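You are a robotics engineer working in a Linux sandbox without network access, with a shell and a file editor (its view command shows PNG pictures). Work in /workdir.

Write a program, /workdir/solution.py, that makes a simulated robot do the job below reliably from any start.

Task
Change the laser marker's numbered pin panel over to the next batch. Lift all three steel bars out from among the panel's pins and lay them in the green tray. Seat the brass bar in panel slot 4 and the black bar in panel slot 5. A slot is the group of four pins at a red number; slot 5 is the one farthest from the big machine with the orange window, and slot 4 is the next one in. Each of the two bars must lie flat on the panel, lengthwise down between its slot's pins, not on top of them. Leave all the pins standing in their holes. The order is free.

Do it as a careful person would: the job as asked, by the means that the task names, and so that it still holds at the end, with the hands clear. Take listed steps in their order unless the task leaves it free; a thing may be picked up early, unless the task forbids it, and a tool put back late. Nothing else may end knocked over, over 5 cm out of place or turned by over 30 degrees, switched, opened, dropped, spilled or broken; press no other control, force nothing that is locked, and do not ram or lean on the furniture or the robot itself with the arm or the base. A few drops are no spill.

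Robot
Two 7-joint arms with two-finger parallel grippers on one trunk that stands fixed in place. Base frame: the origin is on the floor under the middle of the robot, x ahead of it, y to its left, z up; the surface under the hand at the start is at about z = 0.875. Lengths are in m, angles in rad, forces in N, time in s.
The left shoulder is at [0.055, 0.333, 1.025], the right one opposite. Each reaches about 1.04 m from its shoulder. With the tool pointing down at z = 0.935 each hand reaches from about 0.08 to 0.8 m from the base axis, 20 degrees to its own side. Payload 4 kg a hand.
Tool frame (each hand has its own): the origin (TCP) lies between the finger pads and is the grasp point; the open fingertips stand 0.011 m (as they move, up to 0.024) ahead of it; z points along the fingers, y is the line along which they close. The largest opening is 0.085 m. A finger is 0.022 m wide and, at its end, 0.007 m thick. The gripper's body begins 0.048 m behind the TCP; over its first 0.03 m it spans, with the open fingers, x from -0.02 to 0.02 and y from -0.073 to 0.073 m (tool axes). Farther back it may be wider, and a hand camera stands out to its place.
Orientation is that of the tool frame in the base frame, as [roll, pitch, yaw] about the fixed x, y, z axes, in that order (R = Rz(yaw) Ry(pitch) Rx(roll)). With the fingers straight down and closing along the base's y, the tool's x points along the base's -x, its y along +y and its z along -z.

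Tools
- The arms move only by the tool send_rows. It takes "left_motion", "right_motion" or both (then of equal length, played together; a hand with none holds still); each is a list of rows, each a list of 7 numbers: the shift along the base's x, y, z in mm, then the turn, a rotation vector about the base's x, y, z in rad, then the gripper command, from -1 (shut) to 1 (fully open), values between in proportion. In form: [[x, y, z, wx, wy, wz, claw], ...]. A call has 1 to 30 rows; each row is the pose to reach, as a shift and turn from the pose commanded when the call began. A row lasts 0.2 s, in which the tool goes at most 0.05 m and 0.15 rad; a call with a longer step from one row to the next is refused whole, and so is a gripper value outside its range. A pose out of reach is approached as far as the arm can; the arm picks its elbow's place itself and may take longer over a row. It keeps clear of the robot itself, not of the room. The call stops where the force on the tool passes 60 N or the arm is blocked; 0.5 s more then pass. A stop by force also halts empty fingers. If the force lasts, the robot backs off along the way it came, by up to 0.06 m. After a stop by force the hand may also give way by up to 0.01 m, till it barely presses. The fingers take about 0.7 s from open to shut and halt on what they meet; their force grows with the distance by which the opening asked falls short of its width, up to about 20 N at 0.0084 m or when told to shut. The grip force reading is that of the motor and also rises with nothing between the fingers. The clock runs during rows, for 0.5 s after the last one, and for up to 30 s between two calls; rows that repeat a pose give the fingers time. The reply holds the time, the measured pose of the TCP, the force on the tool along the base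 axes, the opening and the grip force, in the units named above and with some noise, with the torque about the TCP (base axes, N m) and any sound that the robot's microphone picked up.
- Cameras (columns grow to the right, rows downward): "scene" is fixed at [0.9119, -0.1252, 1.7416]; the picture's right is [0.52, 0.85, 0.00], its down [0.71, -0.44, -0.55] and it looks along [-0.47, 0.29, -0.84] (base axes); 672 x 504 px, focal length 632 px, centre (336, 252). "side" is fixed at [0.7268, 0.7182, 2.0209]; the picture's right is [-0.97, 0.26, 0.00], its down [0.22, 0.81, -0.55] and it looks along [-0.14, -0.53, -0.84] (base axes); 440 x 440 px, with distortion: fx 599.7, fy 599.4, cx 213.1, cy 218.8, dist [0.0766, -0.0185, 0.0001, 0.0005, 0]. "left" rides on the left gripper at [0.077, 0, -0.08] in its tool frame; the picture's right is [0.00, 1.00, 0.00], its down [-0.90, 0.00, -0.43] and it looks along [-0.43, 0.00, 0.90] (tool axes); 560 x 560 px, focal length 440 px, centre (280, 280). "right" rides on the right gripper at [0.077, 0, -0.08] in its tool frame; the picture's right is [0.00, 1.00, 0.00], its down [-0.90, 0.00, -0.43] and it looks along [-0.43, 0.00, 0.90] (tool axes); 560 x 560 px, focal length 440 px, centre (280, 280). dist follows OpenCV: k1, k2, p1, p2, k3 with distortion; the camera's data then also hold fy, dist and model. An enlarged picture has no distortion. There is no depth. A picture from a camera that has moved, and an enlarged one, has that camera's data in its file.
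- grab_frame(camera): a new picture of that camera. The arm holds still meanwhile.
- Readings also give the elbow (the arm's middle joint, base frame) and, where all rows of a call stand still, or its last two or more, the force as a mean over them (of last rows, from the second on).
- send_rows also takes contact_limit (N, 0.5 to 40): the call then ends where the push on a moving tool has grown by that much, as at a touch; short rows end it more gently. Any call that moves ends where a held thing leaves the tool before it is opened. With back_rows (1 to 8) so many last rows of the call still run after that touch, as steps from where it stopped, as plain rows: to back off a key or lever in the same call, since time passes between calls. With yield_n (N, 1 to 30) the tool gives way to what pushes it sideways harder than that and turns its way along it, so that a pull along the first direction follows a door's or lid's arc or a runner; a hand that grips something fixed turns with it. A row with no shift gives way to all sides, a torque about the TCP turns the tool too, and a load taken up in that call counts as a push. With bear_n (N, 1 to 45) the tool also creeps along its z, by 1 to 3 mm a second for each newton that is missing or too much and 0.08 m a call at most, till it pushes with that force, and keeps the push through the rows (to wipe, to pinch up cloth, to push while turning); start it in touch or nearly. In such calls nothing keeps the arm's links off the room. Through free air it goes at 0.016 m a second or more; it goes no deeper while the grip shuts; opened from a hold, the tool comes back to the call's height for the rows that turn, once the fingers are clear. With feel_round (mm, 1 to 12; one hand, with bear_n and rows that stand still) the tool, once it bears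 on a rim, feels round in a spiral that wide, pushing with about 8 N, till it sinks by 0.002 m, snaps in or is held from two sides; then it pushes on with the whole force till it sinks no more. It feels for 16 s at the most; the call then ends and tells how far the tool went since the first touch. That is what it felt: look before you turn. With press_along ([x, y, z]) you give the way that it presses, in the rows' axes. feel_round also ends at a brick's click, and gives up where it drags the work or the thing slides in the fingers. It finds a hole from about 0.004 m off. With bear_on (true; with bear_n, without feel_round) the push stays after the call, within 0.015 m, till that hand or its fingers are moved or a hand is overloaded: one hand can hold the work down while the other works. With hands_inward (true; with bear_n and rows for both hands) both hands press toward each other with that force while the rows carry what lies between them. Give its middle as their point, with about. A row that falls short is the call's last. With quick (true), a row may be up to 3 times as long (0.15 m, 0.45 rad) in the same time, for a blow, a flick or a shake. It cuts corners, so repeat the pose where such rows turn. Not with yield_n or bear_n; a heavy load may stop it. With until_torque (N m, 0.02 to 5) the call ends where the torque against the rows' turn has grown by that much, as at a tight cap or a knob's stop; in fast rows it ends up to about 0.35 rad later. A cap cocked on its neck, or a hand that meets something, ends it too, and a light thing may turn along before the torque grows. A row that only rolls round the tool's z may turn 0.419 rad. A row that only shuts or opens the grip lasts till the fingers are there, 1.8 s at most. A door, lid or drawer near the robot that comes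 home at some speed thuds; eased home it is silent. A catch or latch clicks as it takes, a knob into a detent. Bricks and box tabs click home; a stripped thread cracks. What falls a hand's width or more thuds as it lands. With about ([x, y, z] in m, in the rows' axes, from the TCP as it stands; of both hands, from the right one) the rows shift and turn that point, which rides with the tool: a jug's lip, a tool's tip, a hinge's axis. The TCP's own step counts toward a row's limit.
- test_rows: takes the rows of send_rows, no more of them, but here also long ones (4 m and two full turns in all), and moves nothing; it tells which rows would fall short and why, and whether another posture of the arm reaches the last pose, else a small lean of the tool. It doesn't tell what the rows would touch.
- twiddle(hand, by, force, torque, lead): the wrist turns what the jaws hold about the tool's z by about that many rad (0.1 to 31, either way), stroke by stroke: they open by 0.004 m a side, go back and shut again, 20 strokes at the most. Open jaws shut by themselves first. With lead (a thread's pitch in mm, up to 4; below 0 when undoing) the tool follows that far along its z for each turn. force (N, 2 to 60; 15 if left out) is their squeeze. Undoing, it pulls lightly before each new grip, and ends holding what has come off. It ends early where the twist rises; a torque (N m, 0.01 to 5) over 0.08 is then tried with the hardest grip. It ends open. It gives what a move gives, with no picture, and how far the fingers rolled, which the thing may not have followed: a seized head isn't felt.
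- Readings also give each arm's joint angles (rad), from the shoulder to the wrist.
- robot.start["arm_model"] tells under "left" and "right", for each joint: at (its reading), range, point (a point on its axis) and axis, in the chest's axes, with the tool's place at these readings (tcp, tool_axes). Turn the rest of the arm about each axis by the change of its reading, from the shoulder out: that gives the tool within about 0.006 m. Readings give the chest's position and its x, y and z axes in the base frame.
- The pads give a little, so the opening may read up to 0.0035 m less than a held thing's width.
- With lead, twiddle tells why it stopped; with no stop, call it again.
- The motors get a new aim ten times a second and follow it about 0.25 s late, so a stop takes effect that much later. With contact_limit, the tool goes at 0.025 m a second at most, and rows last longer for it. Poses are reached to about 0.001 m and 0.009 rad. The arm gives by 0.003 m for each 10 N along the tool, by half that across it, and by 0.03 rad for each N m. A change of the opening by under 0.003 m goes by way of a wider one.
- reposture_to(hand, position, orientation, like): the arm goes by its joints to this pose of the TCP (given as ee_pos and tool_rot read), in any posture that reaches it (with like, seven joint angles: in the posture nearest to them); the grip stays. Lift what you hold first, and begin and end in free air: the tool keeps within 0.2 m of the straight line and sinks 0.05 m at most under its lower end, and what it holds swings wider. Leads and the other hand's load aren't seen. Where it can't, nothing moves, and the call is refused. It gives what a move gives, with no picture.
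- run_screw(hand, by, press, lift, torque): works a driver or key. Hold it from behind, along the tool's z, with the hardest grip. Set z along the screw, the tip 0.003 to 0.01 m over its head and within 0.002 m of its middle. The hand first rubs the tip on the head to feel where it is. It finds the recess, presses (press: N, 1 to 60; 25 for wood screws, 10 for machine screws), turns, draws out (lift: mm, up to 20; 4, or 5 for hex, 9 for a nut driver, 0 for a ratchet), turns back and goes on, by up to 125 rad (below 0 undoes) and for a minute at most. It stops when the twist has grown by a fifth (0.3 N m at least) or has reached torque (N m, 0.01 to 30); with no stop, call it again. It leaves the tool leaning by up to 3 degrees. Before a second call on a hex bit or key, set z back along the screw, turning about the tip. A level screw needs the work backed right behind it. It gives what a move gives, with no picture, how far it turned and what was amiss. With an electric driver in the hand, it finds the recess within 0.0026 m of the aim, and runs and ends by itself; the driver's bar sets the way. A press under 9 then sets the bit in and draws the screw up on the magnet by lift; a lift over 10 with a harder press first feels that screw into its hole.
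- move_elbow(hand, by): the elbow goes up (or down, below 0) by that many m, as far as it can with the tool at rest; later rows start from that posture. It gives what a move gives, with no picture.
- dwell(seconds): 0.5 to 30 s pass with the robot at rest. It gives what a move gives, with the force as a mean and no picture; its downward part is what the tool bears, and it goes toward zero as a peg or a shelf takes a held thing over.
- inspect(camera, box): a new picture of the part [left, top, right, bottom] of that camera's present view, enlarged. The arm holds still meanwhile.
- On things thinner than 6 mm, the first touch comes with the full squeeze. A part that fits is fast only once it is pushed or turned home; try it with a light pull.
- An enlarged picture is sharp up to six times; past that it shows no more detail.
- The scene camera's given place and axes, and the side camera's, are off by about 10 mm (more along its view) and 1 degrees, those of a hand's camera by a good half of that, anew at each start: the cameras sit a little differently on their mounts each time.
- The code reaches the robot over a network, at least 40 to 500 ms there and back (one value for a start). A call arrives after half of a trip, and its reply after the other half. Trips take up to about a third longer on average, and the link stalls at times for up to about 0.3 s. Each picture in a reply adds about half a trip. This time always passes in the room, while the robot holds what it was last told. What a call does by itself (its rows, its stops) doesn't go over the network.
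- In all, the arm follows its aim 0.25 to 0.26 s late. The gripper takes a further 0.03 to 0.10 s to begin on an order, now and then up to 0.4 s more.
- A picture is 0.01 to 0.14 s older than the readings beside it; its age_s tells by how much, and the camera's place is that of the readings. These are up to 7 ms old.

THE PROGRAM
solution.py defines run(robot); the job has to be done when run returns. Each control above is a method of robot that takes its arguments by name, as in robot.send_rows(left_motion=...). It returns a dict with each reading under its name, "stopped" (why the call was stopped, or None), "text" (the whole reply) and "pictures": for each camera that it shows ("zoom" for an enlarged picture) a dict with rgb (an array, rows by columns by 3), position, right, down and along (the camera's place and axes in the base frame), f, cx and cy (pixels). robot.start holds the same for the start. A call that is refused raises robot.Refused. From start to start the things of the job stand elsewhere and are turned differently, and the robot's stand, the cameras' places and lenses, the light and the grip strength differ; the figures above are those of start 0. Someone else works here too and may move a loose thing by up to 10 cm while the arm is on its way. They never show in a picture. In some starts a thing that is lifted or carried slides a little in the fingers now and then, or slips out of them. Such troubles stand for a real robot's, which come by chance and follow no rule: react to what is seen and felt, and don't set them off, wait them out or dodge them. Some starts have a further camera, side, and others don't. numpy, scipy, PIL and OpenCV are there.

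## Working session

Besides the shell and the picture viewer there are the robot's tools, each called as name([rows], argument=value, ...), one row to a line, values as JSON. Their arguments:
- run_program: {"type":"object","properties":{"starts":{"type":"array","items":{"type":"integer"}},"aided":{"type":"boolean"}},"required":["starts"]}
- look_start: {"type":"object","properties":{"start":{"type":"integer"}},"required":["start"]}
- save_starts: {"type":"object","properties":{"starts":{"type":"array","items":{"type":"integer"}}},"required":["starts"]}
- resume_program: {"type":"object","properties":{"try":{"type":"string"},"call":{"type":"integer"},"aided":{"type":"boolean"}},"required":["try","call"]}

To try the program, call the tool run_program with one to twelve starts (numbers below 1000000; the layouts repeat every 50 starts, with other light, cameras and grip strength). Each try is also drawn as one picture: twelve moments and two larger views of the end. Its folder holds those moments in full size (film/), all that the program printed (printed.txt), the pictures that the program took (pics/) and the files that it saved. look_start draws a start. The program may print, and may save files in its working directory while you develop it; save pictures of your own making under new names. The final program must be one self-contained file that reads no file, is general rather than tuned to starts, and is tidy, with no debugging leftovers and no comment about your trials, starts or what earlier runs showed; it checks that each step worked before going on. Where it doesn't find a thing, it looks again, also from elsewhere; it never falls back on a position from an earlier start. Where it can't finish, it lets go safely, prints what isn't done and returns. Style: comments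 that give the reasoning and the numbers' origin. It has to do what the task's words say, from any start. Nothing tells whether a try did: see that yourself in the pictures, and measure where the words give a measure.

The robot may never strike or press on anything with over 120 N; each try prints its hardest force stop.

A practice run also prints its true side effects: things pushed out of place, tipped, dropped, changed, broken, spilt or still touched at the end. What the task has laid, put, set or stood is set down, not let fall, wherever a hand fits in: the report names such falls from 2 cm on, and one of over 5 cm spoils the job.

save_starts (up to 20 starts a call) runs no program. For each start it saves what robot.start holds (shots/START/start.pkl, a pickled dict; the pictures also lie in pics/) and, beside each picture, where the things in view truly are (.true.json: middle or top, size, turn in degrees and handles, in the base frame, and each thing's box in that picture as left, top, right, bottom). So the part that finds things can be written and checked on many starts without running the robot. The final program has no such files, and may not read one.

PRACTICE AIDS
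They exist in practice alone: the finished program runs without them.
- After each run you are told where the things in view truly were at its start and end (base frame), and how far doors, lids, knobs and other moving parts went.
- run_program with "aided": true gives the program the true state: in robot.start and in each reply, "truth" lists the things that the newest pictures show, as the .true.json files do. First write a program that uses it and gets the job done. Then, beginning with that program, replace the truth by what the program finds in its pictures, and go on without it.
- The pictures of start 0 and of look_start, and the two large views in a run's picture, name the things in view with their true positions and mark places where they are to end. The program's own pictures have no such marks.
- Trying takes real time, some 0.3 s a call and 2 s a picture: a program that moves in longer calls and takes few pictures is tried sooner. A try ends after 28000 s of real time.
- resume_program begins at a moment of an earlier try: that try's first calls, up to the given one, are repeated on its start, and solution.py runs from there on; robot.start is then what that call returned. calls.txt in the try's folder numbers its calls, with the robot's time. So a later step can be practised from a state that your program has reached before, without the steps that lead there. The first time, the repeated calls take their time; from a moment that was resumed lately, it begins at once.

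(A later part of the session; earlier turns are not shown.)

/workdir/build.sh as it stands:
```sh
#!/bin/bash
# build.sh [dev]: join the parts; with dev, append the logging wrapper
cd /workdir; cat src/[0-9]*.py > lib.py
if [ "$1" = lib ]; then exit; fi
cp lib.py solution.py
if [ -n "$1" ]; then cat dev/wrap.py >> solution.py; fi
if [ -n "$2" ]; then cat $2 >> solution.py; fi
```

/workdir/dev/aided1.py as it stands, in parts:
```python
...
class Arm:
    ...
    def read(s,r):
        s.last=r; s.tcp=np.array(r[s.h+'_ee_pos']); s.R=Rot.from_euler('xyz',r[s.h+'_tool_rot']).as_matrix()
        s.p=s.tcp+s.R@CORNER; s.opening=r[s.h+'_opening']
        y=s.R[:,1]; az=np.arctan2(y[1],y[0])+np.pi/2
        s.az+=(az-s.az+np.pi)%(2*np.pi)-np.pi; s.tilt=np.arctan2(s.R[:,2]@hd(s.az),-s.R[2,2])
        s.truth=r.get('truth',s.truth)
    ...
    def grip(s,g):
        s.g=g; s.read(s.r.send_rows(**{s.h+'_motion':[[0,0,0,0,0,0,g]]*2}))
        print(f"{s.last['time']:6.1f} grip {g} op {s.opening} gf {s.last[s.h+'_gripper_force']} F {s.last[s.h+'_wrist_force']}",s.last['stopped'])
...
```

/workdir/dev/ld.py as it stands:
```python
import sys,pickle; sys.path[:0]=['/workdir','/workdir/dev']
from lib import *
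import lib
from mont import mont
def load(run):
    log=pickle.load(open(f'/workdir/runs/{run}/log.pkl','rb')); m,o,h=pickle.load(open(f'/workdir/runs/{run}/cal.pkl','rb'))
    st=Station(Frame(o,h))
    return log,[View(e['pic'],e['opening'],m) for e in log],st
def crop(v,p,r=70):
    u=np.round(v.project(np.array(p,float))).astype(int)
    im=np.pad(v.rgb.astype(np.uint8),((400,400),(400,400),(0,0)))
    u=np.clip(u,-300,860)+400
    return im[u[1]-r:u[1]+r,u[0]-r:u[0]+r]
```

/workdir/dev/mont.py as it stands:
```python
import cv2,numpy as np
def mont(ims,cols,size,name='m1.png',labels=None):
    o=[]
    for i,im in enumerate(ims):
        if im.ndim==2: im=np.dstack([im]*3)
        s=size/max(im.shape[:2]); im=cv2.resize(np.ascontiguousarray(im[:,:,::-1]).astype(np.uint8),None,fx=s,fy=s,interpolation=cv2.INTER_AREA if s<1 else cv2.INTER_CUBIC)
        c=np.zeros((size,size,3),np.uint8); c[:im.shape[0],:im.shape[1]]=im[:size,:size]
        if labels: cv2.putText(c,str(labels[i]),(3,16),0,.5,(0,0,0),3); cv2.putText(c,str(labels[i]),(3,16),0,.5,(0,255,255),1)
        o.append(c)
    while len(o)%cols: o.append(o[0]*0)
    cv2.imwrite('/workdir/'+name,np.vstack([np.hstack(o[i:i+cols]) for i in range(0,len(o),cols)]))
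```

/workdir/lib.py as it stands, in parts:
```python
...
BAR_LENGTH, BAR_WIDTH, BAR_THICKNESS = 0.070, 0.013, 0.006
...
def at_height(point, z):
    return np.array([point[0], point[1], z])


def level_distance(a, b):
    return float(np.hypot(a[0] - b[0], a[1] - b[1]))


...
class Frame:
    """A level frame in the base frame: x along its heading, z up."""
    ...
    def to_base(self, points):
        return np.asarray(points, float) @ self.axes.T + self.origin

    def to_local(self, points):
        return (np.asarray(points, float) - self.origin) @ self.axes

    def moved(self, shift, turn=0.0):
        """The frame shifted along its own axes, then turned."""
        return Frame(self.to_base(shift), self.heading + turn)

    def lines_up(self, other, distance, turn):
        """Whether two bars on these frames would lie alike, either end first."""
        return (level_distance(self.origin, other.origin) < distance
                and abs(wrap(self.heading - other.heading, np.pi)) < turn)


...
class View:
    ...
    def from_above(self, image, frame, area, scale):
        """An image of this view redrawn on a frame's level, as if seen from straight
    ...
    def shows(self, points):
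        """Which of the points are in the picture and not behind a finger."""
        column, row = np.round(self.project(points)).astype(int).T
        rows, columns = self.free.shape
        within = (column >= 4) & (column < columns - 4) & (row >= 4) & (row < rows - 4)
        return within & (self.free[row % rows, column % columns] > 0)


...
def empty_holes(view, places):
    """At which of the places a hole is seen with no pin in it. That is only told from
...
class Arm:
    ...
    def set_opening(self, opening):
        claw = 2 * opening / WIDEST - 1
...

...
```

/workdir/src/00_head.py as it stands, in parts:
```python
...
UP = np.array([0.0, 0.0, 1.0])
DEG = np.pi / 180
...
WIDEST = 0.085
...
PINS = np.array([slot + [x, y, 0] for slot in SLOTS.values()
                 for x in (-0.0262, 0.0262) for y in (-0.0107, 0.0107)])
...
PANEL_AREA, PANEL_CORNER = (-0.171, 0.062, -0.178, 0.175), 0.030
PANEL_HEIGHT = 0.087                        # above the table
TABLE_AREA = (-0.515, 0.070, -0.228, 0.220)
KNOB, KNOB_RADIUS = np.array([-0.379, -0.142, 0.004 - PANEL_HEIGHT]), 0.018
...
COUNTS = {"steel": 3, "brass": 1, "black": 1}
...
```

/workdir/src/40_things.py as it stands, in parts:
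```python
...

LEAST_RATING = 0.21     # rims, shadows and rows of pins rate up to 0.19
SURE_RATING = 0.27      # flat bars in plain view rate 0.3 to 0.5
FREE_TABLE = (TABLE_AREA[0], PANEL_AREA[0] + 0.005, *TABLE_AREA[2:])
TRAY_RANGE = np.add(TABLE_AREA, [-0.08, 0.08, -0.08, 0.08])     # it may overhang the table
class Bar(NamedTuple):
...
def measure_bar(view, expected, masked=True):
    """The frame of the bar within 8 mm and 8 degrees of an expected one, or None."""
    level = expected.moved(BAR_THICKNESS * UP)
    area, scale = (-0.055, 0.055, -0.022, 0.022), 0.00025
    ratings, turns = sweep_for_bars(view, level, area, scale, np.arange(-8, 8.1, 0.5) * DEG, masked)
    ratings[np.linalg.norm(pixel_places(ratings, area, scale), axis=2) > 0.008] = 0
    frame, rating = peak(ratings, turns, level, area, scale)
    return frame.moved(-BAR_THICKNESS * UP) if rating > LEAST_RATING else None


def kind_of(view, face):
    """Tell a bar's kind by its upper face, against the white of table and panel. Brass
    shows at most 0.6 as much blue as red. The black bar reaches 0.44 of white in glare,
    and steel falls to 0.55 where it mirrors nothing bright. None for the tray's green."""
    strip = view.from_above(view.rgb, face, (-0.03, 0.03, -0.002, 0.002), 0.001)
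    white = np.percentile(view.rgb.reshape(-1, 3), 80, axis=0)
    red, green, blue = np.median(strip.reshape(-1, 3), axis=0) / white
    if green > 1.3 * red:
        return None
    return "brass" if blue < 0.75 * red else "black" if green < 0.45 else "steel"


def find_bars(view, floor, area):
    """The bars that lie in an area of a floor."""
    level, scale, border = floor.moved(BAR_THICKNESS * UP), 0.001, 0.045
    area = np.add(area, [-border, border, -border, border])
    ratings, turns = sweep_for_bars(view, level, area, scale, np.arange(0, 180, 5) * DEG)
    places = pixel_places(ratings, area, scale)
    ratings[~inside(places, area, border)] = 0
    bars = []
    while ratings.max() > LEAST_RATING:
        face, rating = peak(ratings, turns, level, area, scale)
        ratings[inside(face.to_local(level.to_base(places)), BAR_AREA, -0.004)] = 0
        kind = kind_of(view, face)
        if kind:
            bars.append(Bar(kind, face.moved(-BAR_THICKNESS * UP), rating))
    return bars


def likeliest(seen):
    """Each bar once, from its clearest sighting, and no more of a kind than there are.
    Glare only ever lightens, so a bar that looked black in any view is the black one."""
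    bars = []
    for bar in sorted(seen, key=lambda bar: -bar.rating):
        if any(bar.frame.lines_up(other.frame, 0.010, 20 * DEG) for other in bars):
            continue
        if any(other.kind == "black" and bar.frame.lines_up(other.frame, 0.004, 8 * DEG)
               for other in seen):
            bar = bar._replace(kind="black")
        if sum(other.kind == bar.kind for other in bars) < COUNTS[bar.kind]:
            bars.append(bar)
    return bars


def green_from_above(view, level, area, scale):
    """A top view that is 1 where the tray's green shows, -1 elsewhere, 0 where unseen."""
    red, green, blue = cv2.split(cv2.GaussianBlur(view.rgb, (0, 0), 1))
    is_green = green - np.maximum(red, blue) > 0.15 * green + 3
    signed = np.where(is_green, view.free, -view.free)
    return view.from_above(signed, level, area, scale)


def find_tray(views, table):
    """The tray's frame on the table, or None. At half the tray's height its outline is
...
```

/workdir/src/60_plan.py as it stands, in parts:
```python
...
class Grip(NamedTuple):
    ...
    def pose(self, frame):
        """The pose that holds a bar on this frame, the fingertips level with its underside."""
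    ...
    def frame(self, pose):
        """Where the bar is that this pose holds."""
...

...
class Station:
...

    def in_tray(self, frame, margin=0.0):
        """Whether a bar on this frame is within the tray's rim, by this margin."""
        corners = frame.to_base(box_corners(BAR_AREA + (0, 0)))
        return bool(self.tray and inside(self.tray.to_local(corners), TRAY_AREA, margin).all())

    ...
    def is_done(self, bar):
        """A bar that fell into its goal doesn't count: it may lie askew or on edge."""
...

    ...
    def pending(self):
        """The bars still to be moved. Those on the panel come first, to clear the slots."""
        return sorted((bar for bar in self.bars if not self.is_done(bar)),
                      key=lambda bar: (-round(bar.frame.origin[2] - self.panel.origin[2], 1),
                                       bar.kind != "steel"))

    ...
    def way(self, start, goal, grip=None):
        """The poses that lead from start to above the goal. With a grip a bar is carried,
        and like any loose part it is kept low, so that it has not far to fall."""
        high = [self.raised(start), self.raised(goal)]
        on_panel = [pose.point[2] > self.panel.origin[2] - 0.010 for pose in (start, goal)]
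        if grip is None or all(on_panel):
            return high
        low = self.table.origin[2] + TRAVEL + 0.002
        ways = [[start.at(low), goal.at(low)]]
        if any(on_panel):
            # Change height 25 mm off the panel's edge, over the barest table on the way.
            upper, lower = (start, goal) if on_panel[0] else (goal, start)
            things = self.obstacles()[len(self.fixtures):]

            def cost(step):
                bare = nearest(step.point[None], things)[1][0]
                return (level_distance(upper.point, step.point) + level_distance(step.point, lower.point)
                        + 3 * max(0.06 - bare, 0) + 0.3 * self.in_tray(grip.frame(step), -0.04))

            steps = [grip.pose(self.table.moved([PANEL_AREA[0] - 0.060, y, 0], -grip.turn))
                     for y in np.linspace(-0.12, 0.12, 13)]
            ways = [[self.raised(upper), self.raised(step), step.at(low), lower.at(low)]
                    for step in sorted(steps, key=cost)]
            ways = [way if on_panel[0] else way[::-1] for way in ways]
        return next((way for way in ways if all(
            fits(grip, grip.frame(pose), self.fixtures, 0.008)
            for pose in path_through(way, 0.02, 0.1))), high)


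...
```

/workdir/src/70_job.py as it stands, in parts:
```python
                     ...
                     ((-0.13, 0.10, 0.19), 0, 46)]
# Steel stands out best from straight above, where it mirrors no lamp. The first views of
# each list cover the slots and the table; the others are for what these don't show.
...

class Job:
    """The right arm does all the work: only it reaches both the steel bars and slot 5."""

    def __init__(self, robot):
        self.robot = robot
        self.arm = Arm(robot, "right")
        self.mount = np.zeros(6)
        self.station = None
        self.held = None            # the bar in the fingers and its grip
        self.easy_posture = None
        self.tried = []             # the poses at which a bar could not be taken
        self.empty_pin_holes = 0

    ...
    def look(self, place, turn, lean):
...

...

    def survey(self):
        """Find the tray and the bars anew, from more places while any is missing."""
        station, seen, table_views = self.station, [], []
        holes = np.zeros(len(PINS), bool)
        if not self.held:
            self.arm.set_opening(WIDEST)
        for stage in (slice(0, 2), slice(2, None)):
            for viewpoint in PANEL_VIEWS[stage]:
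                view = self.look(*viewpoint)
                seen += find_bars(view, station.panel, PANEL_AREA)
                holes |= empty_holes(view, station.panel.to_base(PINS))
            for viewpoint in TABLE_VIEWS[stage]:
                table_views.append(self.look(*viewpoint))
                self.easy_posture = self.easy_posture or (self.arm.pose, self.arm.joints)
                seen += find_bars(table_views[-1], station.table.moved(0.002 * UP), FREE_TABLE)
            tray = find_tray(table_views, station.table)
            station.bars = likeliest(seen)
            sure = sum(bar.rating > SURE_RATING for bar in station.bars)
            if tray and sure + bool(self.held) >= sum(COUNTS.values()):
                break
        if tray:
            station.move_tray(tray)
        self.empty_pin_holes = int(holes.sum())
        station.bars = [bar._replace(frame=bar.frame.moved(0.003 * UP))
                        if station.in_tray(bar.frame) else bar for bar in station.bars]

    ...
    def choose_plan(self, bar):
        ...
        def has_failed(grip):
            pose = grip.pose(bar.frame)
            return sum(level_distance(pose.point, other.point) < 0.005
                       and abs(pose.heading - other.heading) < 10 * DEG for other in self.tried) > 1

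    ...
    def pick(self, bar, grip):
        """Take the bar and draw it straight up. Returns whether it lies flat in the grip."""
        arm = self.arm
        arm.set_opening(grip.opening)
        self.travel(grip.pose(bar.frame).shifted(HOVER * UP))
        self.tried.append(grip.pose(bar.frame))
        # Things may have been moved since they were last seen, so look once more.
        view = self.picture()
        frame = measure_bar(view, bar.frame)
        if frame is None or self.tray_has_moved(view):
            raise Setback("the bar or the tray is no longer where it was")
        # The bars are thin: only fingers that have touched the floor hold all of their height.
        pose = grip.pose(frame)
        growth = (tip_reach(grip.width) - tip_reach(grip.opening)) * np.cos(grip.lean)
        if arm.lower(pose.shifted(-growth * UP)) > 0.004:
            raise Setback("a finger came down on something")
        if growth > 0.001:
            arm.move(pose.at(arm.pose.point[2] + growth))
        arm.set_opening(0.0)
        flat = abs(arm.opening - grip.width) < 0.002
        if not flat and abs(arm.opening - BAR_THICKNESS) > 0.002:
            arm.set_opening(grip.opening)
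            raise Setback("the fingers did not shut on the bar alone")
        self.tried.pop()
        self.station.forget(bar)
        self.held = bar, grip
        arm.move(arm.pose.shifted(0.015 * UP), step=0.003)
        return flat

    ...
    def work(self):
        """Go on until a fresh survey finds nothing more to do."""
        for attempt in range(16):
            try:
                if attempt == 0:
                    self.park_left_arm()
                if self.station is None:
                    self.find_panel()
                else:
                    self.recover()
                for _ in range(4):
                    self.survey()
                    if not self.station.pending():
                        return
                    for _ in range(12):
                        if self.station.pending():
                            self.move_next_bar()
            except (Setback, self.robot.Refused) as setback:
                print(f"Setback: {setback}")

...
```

```bash
cd /workdir && cp -r src dev/src_v2 && python - <<'E'
import re
p='src/70_job.py'; s=open(p).read()
a=s.index("# Steel stands out best from straight above"); b=s.index("class Job:")
s=s[:a]+'''# Steel stands out best from straight above, where it mirrors no lamp. The first views cover
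# the slots and the table. The further ones show a bar whole, past the fingers, however it
# lies on panel or table; the farther from the robot, the more the hand has to lean.
FIRST_VIEWS = [((0.0, -0.036, 0.21), 0, 42), ((0.0, 0.107, 0.21), 0, 42),
               ((-0.29, 0.0, 0.29), 0, 25), ((-0.44, 0.0, 0.29), 0, 25)]
FURTHER_VIEWS = [((x, y, height), 0, lean)
                 for x, height, lean in ((-0.34, 0.18, 20), (-0.25, 0.18, 20), (-0.15, 0.21, 25),
                                         (-0.09, 0.21, 28), (-0.03, 0.21, 40), (-0.43, 0.18, 20))
                 for y in (0.11, 0.0, -0.11)]


'''+s[b:]
a=s.index("    def survey(self):"); b=s.index("        if tray:\n            station.move_tray")
s=s[:a]+'''    def doubted(self, bar):
        """A sighting counts for less after each try to take a bar there has failed."""
        failures = sum(bar.frame.lines_up(frame, 0.008, 15 * DEG) for frame, _ in self.failures)
        return bar._replace(rating=bar.rating - 0.04 * failures)

    def survey(self):
        """Find the tray and the bars anew, from more places while any is missing."""
        station, seen, table_views, tray = self.station, [], [], None
        holes = np.zeros(len(PINS), bool)
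        if not self.held:
            self.arm.set_opening(WIDEST)
        for count, (place, turn, lean) in enumerate(FIRST_VIEWS + FURTHER_VIEWS, 1):
            view = self.look(place, turn, lean)
            if place[0] > PANEL_AREA[0]:
                seen += map(self.doubted, find_bars(view, station.panel, PANEL_AREA))
                holes |= empty_holes(view, station.panel.to_base(PINS))
            else:
                self.easy_posture = self.easy_posture or (self.arm.pose, self.arm.joints)
                seen += map(self.doubted, find_bars(view, station.table.moved(MAT * UP), FREE_TABLE))
                table_views.append(view)
                tray = find_tray(table_views, station.table)
            station.bars = likeliest(seen)
            sure = sum(bar.rating > SURE_RATING for bar in station.bars) + bool(self.held)
            if count >= len(FIRST_VIEWS) and tray and sure >= sum(COUNTS.values()):
                break
'''+s[b:]
s=s.replace("self.tried = []             # the poses at which a bar could not be taken","self.failures = []          # the frames and poses at which no bar could be taken")
s=s.replace("""            return sum(level_distance(pose.point, other.point) < 0.005
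                       and abs(pose.heading - other.heading) < 10 * DEG for other in self.tried) > 1""","""            return 1 < sum(level_distance(pose.point, other.point) < 0.005
                           and abs(pose.heading - other.heading) < 10 * DEG
                           for _, other in self.failures)""")
s=s.replace("self.tried.append(grip.pose(bar.frame))","self.failures.append((bar.frame, grip.pose(bar.frame)))     # until it has worked")
s=s.replace("self.tried.pop()","self.failures.pop()")
s=s.replace("for attempt in range(16):","for attempt in range(24):")
open(p,'w').write(s)

p='src/40_things.py'; s=open(p).read()
s=s.replace("""LEAST_RATING = 0.21     # rims, shadows and rows of pins rate up to 0.19
SURE_RATING = 0.27      # flat bars in plain view rate 0.3 to 0.5
""","""# Flat bars in plain view rate 0.3 to 0.5, and those on their narrow side less. Rims, shadows
# and rows of pins reach 0.23 from afar, but stay under 0.2 from close above.
FAINT_RATING, CLOSE_RATING, SURE_RATING = 0.16, 0.20, 0.27
""")
s=s.replace("if rating > LEAST_RATING else None","if rating > CLOSE_RATING else None")
s=s.replace("while ratings.max() > LEAST_RATING:","while ratings.max() > FAINT_RATING:")
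s=s.replace("""        if any(bar.frame.lines_up(other.frame, 0.010, 20 * DEG) for other in bars):
            continue""","""        if bar.rating < FAINT_RATING or any(bar.frame.lines_up(other.frame, 0.010, 20 * DEG)
                                            for other in bars):
            continue""")
open(p,'w').write(s)

p='src/60_plan.py'; s=open(p).read()
s=s.replace('''        """The bars still to be moved. Those on the panel come first, to clear the slots."""
        return sorted((bar for bar in self.bars if not self.is_done(bar)),
                      key=lambda bar: (-round(bar.frame.origin[2] - self.panel.origin[2], 1),
                                       bar.kind != "steel"))''','''        """The bars still to be moved, doubtful ones last. Those on the panel come first,
        to clear the slots."""
        return sorted((bar for bar in self.bars if not self.is_done(bar)),
                      key=lambda bar: (bar.rating < SURE_RATING, not self.on_panel(bar.frame.origin),
                                       bar.kind != "steel"))''')
s=s.replace('''    def in_tray(self, frame, margin=0.0):''','''    def on_panel(self, point):
        return point[2] > self.panel.origin[2] - 0.010

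    def in_tray(self, frame, margin=0.0):''')
s=s.replace("on_panel = [pose.point[2] > self.panel.origin[2] - 0.010 for pose in (start, goal)]","on_panel = [self.on_panel(pose.point) for pose in (start, goal)]")
open(p,'w').write(s)
p='src/00_head.py'; s=open(p).read()
s=s.replace("TABLE_AREA = (-0.515","MAT = 0.002                                 # what lies on the table lies up to so much higher\nTABLE_AREA = (-0.515")
open(p,'w').write(s)
E
./build.sh lib; cd dev; cat > b2.py <<'E'
from ld import *
# ratings at failed hover looks (phantoms), and a picture of the table
log,V,st=load('011_start26')
o=lib.peak; r=[]
lib.peak=lambda *a:(r.append(o(*a)),r[-1])[1]
for i,f in ((55,([0.639,0.230,0.962],45)),(85,([0.796,0.094,0.962],65)),(100,([0.796,0.093,0.962],65)),(115,([0.796,0.094,0.962],65)),(145,([0.796,0.093,0.962],65)),(160,([0.796,0.093,0.962],65)),(213,([0.796,0.094,0.962],65)),(228,([0.598,0.292,0.962],205))):
    measure_bar(V[i],Frame(f[0],f[1]*DEG)); print(i,log[i]['opening'],round(r[-1][1],3))
mont([V[i].rgb for i in (8,9,55,85,228,41)],3,400,labels=[8,9,55,85,228,41])
E
python b2.py; grep -n "0.639" ../runs/011_start26/trace.txt | cut -c1-250 | head -5
```

```text
55 0.0284 0.09
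85 0.0279 0.148
100 0.0276 0.14
115 0.0284 0.135
145 0.0204 0.144
160 0.0281 0.141
213 0.0282 0.142
228 0.0278 0.166
137:# survey tray F([0.3973, -0.0575, 0.8753],111.0)[brassF([0.4735, 0.1193, 0.8773],45.0)r0.52 blackF([0.5549, 0.0352, 0.8773],110.0)r0.48 steelF([0.7874, 0.1818, 0.9623],45.0)r0.45 steelF([0.6396, 0.2305, 0.9623],45.0)r0.40 steelF([0.796, 0.0941, 0
193:# survey tray F([0.3973, -0.0575, 0.8753],111.0)[steelF([0.4721, 0.1179, 0.8773],45.0)r0.53 steelF([0.3796, -0.0158, 0.8803],125.0)r0.51 blackF([0.5556, 0.0345, 0.8773],110.0)r0.50 steelF([0.6396, 0.2305, 0.9623],45.0)r0.41] pending 4 -> None
200:# choose_plan [steelF([0.6396, 0.2305, 0.9623],45.0)r0.41] -> [G(t0 a0 l46 o0.028) F([0.4302, -0.093, 0.8803],456.0) True]
204:# measure_bar [V F([0.6396, 0.2305, 0.9623],45.0) True] -> None
206:163 432.9 send3 [0.6394, 0.2305, 0.994] h45.1 l46.2 op0.0284 g0.1 F[0.2, 0.5, -1.1] j[1.1, 0.8, 0.7, 1.2, -0.9, 0.6, 0.7] 
```

View /workdir/m1.png

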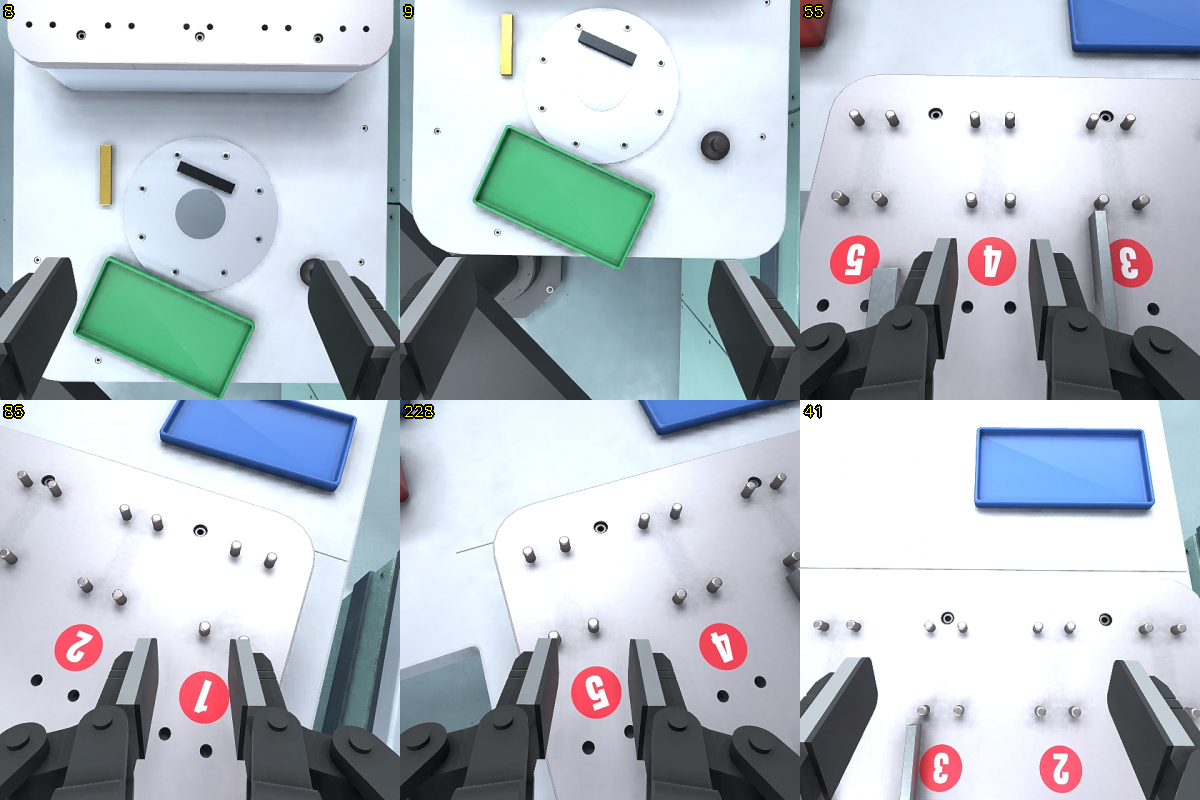

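```bash
cd /workdir/dev && cat > b3.py <<'E'
from ld import *
import glob,os
rows=[]
for d in sorted(glob.glob('/workdir/runs/01*_start*')):
    run=os.path.basename(d)
    try: log,V,st=load(run)
    except Exception as e: continue
    for i,(e,v) in enumerate(zip(log,V)):
        if i<6 or not e['truth']: continue
        for t in e['truth']:
            if not t['name'].endswith(' bar') or abs(t['tilt']-90)<60: continue
            f=Frame(at_height(t['centre'],t['foot_top_z'][1]),(t['yaw']+90)*DEG)
            if not v.shows(f.to_base([[-.035,0,0],[0,0,0],[.035,0,0]])).all(): continue
            if np.array(t['centre'])[2]<.95 and st.panel.to_local(v.place)[0]>-.171 and e['opening']>.08: continue
            strip = v.from_above(v.rgb, f, (-0.03, 0.03, -0.002, 0.002), 0.001)
            white = np.percentile(v.rgb.reshape(-1, 3), 80, axis=0)
            raw=np.median(strip.reshape(-1, 3), axis=0); r,g,b=raw/white
            rows.append((t['name'][:5],b/r,g,run,i,raw.round().tolist(),white.round().tolist(),e['opening']))
    del log,V
pickle.dump(rows,open('col.pkl','wb'))
for k in ('brass','steel','black'):
    R=[r for r in rows if r[0]==k]; print(k,len(R))
    print('  b/r',np.percentile([r[1] for r in R],[0,1,5,50,95,99,100]).round(2),' g',np.percentile([r[2] for r in R],[0,1,5,50,95,99,100]).round(2))
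    bad=[r for r in R if ("brass" if r[1]<.75 else "black" if r[2]<.45 else "steel")!=k]; print('  wrong',len(bad))
    for r in bad[:8]: print('    ',round(r[1],2),round(r[2],2),*r[3:])
E
python b3.py
```

```text
brass 370
  b/r [0.35 0.37 0.37 0.4  0.61 0.71 0.89]  g [0.45 0.49 0.54 0.68 1.13 1.22 1.41]
  wrong 3
     0.83 1.01 011_start26 253 [255.0, 255.0, 218.0] [247.0, 252.0, 255.0] 0.0852
     0.89 1.0 011_start26 254 [255.0, 255.0, 229.0] [254.0, 255.0, 255.0] 0.0852
     0.76 1.07 011_start5 65 [255.0, 255.0, 203.0] [240.0, 239.0, 250.0] 0.0126
steel 895
  b/r [0.9  0.93 0.97 1.02 1.12 1.14 1.2 ]  g [0.23 0.27 0.46 0.7  1.14 1.28 1.53]
  wrong 39
     1.0 0.33 010_start0 16 [52.0, 55.0, 61.0] [151.0, 165.0, 177.0] 0.0127
     1.02 0.35 010_start0 19 [46.0, 49.0, 53.0] [133.0, 141.0, 152.0] 0.0131
     1.05 0.31 010_start0 28 [43.0, 46.0, 51.0] [142.0, 148.0, 160.0] 0.0127
     1.04 0.27 010_start2 16 [47.0, 52.0, 54.0] [180.0, 192.0, 201.0] 0.0126
     1.03 0.34 010_start2 19 [64.0, 72.0, 74.0] [198.0, 212.0, 219.0] 0.013
     1.05 0.31 010_start20 76 [53.0, 56.0, 58.0] [179.0, 181.0, 184.0] 0.0126
     1.06 0.33 010_start20 103 [56.0, 59.0, 61.0] [177.0, 178.0, 182.0] 0.0128
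     1.04 0.32 010_start20 112 [54.0, 56.0, 58.0] [173.0, 175.0, 179.0] 0.0128
black 438
  b/r [1.01 1.02 1.02 1.12 1.24 1.32 1.33]  g [0.08 0.09 0.11 0.2  0.41 0.42 0.44]
  wrong 0
```

```bash
cd /workdir/dev && cat > b4.py <<'E'
from ld import *
rows=pickle.load(open('col.pkl','rb'))
for k in ('brass','steel','black'):
  for name,R in (('survey',[r for r in rows if r[0]==k and r[7]>.08]),('hover',[r for r in rows if r[0]==k and .018<r[7]<.08])):
    print(k,name,len(R),' b/r',np.percentile([r[1] for r in R],[0,1,5,50,95,99,100]).round(2),' g',np.percentile([r[2] for r in R],[0,1,5,50,95,99,100]).round(2))
print('steel dark');[print(round(r[2],2),*r[3:]) for r in sorted([r for r in rows if r[0]=='steel' and r[7]>.08],key=lambda r:r[2])[:8]]
print('steel clipped',np.percentile([r[1] for r in rows if r[0]=='steel' and r[5][0]>245],[0,5,50]))
log,V,st=load('011_start26')
for i in range(41,55):
    for b in find_bars(V[i],st.table.moved(.002*UP),(-.28,-.25,.09,.12)):
        if b.rating>.3:
            f=b.frame.moved(.006*UP); strip=V[i].from_above(V[i].rgb,f,(-0.03, 0.03, -0.002, 0.002), 0.001)
            print(i,b.kind,round(b.rating,2),np.median(strip.reshape(-1,3),0),np.percentile(V[i].rgb.reshape(-1,3),80,axis=0))
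E
python b4.py
```

```text
brass survey 265  b/r [0.37 0.37 0.38 0.4  0.6  0.68 0.89]  g [0.49 0.51 0.55 0.68 1.12 1.2  1.3 ]
brass hover 43  b/r [0.36 0.36 0.37 0.39 0.45 0.51 0.54]  g [0.49 0.51 0.57 0.69 1.   1.13 1.21]
steel survey 648  b/r [0.92 0.95 0.97 1.02 1.12 1.14 1.16]  g [0.46 0.46 0.51 0.71 1.14 1.27 1.28]
steel hover 143  b/r [0.92 0.93 0.96 1.02 1.1  1.16 1.16]  g [0.38 0.44 0.46 0.72 0.99 1.4  1.53]
black survey 322  b/r [1.05 1.05 1.06 1.13 1.24 1.32 1.33]  g [0.09 0.09 0.11 0.2  0.41 0.42 0.44]
black hover 48  b/r [1.01 1.01 1.01 1.08 1.25 1.27 1.28]  g [0.08 0.08 0.1  0.19 0.42 0.42 0.42]
steel dark
0.46 010_start5 46 [85.0, 91.0, 98.0] [194.0, 199.0, 211.0] 0.0851
0.46 011_start5 14 [85.0, 91.0, 98.0] [193.0, 198.0, 210.0] 0.0854
0.46 010_start5 13 [87.0, 94.0, 101.0] [199.0, 204.0, 216.0] 0.0847
0.46 010_start5 56 [88.0, 94.0, 101.0] [200.0, 205.0, 218.0] 0.0852
0.46 011_start5 28 [86.0, 92.0, 99.0] [195.0, 200.0, 213.0] 0.0854
0.46 011_start5 20 [89.0, 96.0, 103.0] [202.0, 207.0, 220.0] 0.0853
0.46 010_start5 51 [88.0, 94.0, 101.0] [198.0, 203.0, 216.0] 0.0854
0.46 010_start5 75 [90.0, 96.0, 103.0] [201.0, 207.0, 220.0] 0.0852
steel clipped [0.90012687 0.91967207 0.9762648 ]
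43 brass 0.44 [193.11328 168.       86.07324] [236. 248. 255.]
44 brass 0.51 [254.7461  254.57324 163.34961] [243. 254. 255.]
50 brass 0.5 [178.27344 152.66895  78.55469] [249. 255. 255.]
53 steel 0.53 [254.80176 254.84375 252.75879] [247. 255. 255.]
54 brass 0.5 [199.03125  173.06055   89.177734] [244. 254. 255.]
```

```bash
cd /workdir/dev && cat > b5.py <<'E'
from ld import *
rows=pickle.load(open('col.pkl','rb'))
im=np.full((600,900,3),255,np.uint8)
for r in rows:
    if r[7]<.018 or r[0]=='brass': continue
    cv2.circle(im,(int((r[6][1]-100)*5.5),int(600-r[2]*600)),3 if r[7]>.08 else 5,(0,0,0) if r[0]=='black' else (0,0,255),-1 if r[7]>.08 else 1)
for g in (.2,.3,.4,.5,.6): cv2.line(im,(0,int(600-g*600)),(900,int(600-g*600)),(200,200,200)); cv2.putText(im,str(g),(0,int(600-g*600)),0,.5,(0,0,0))
for w in (150,200,250): cv2.putText(im,str(w),(int((w-100)*5.5),590),0,.5,(0,0,0))
cv2.imwrite('../m1.png',im)
seen=set()
for r in sorted([r for r in rows if r[0]=='black' and r[7]>.08],key=lambda r:-r[2]):
    if r[3][4:] not in seen: seen.add(r[3][4:]); print('black max',round(r[2],2),*r[3:7])
seen=set()
for r in sorted([r for r in rows if r[0]=='steel' and r[7]>.08],key=lambda r:r[2]):
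    if r[3][4:] not in seen: seen.add(r[3][4:]); print('steel min',round(r[2],2),*r[3:7])
E
python b5.py; ls ../runs
```

```text
black max 0.44 010_start26 81 [100.0, 111.0, 121.0] [254.0, 255.0, 255.0]
black max 0.42 010_start20 110 [80.0, 85.0, 88.0] [202.0, 203.0, 208.0]
black max 0.4 011_start2 29 [73.0, 82.0, 86.0] [193.0, 205.0, 213.0]
black max 0.39 010_start0 35 [67.0, 72.0, 79.0] [180.0, 182.0, 198.0]
black max 0.39 010_start14 9 [64.0, 74.0, 83.0] [172.0, 187.0, 207.0]
black max 0.36 011_start19 14 [72.0, 75.0, 76.0] [212.0, 211.0, 211.0]
black max 0.33 010_start5 47 [62.0, 68.0, 74.0] [202.0, 208.0, 222.0]
steel min 0.46 010_start5 46 [85.0, 91.0, 98.0] [194.0, 199.0, 211.0]
steel min 0.48 010_start14 50 [70.0, 80.0, 89.0] [158.0, 166.0, 183.0]
steel min 0.51 010_start26 68 [120.0, 129.0, 137.0] [247.0, 254.0, 255.0]
steel min 0.51 011_start19 137 [101.0, 102.0, 102.0] [206.0, 200.0, 200.0]
steel min 0.56 011_start2 43 [114.0, 125.0, 128.0] [210.0, 223.0, 231.0]
steel min 0.56 010_start0 11 [103.0, 106.0, 114.0] [188.0, 188.0, 203.0]
steel min 0.6 010_start20 100 [108.0, 111.0, 112.0] [184.0, 186.0, 190.0]
003_start0
004_start0
005_start0
005_start20
005_start26
006_start11
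007_start1
007_start10
007_start14
007_start19
007_start22
007_start26
007_start29
007_start4
008_start0
008_start1
008_start4
009_start10
009_start11
009_start14
009_start19
009_start20
009_start22
009_start26
009_start29
010_start0
010_start14
010_start2
010_start20
010_start26
010_start5
011_start14
011_start19
011_start2
011_start20
011_start26
011_start5
```

View /workdir/m1.png

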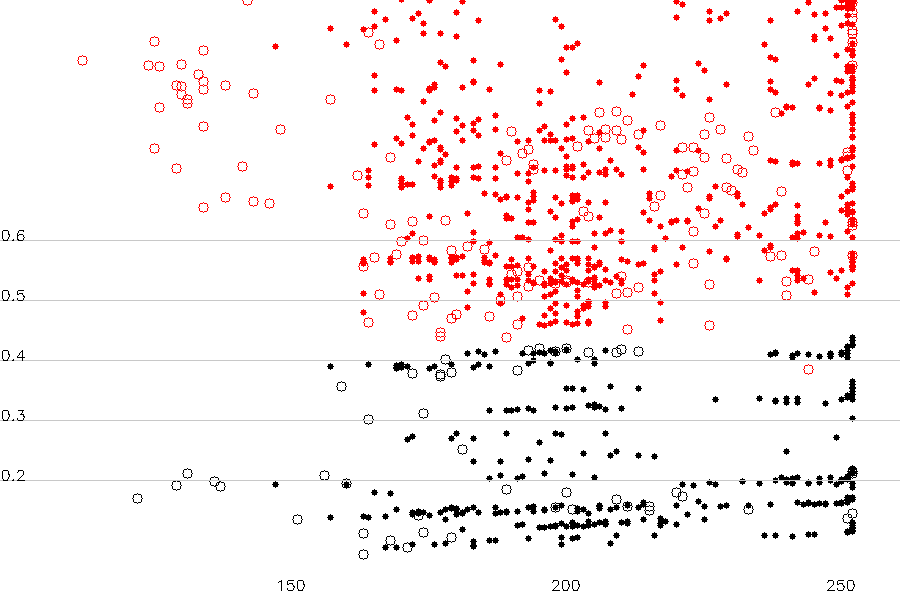

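```bash
cd /workdir && python - <<'E'
p='src/40_things.py'; s=open(p).read()
a=s.index("def kind_of(view, face):"); b=s.index("def find_bars(")
s=s[:a]+'''def kind_of(view, face):
    """A bar's kind by its upper face, against the white of table and panel, and whether
    that is certain. Brass shows at most 0.7 as much blue as red, unless glare bleaches it.
    Glare lifts black to 0.44 of white; steel falls to 0.46 where it mirrors nothing bright.
    The kind is None for the tray's green."""
    strip = view.from_above(view.rgb, face, (-0.03, 0.03, -0.002, 0.002), 0.001)
    colour = np.median(strip.reshape(-1, 3), axis=0)
    red, green, blue = colour / np.percentile(view.rgb.reshape(-1, 3), 80, axis=0)
    if green > 1.3 * red:
        return None, True
    if blue < 0.8 * red:
        return "brass", True
    return "black" if green < 0.45 else "steel", colour[0] < 250 and not 0.36 < green < 0.5


'''+s[b:]
s=s.replace("""        kind = kind_of(view, face)
        if kind:
            bars.append(Bar(kind, face.moved(-BAR_THICKNESS * UP), rating))""","""        kind, certain = kind_of(view, face)
        if kind:
            rating = rating if certain else min(rating, SURE_RATING - 0.01)
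            bars.append(Bar(kind, face.moved(-BAR_THICKNESS * UP), rating))""")
a=s.index("def likeliest(seen):"); b=s.index("def green_from_above(")
s=s[:a]+'''def likeliest(seen):
    """Each bar once, from its clearest sighting, and no more of a kind than there are."""
    bars = []
    for bar in sorted(seen, key=lambda bar: -bar.rating):
        is_new = not any(bar.frame.lines_up(other.frame, 0.010, 20 * DEG) for other in bars)
        has_room = sum(other.kind == bar.kind for other in bars) < COUNTS[bar.kind]
        if is_new and has_room and bar.rating > FAINT_RATING:
            bars.append(bar)
    return bars


'''+s[b:]
open(p,'w').write(s)
E
./build.sh lib; cd dev; cat > b6.py <<'E'
from ld import *
import multiprocessing as mp
cv2.setNumThreads(1)
def one(run):
    log,V,st=load(run); out=[]
    for first in (6,len(V)-4):
        seen=[]
        for v in V[first:first+4]:
            seen+=find_bars(v,st.panel,PANEL_AREA) if st.panel.to_local(v.place)[0]>-.171 else find_bars(v,st.table.moved(MAT*UP),FREE_TABLE)
        out.append(' '.join(f"{b.kind[:2]}{b.rating:.2f}" for b in likeliest(seen))+f' /{len(seen)}')
    return run,out
with mp.Pool(2) as P:
    for r in P.map(one,['008_start0','008_start1','008_start4','009_start10','009_start11','009_start14','009_start19','009_start20','009_start22','009_start26','009_start29','011_start2','011_start5']): print(*r)
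E
python b6.py
```

```text
008_start0 ['bl0.55 br0.46 st0.44 st0.41 st0.39 /8', 'bl0.54 st0.45 br0.44 st0.44 st0.43 /6']
008_start1 ['br0.51 bl0.46 st0.43 st0.40 st0.35 /8', 'bl0.54 st0.53 st0.50 st0.48 br0.46 /8']
008_start4 ['br0.47 st0.42 bl0.41 st0.36 st0.35 /11', 'bl0.52 st0.48 st0.47 br0.46 st0.45 /9']
009_start10 ['br0.49 bl0.49 st0.41 st0.38 st0.38 /8', 'bl0.50 st0.48 st0.47 st0.47 br0.44 /9']
009_start11 ['bl0.52 br0.50 st0.38 st0.36 st0.35 /7', 'bl0.54 st0.43 br0.43 st0.42 st0.42 /8']
009_start14 ['bl0.57 br0.49 st0.41 st0.37 st0.36 /8', 'bl0.52 br0.44 st0.43 st0.42 st0.41 /8']
009_start19 ['br0.50 bl0.46 st0.45 st0.43 st0.41 /8', 'bl0.57 br0.48 st0.47 st0.45 st0.40 /7']
009_start20 ['bl0.56 br0.50 st0.46 st0.45 st0.44 /7', 'st0.53 st0.50 bl0.50 st0.49 br0.37 /6']
009_start22 ['bl0.55 br0.50 st0.41 st0.37 st0.37 /9', 'bl0.54 br0.49 st0.46 st0.45 st0.44 /8']
009_start26 ['br0.48 st0.45 bl0.42 st0.41 st0.37 /7', 'st0.50 st0.48 bl0.19 /4']
009_start29 ['bl0.49 br0.44 st0.39 st0.37 st0.32 /8', 'st0.50 st0.49 bl0.47 st0.46 br0.46 /9']
011_start2 ['br0.49 st0.43 st0.43 bl0.43 st0.39 /8', 'bl0.56 st0.49 st0.48 st0.47 br0.41 /8']
011_start5 ['br0.50 bl0.47 st0.42 st0.37 st0.37 /8', 'bl0.54 br0.46 st0.45 st0.44 st0.39 /8']
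```

```bash
cd /workdir && sed -i 's/^P_DROP, MAX_DROPS, SEED, CHEAT = .*/P_DROP, MAX_DROPS, SEED, CHEAT = 0.6, 5, 2, False/' dev/inject.py && ./build.sh dev dev/inject.py && python -m pyflakes lib.py 2>/dev/null
```

```text
(no output)
```

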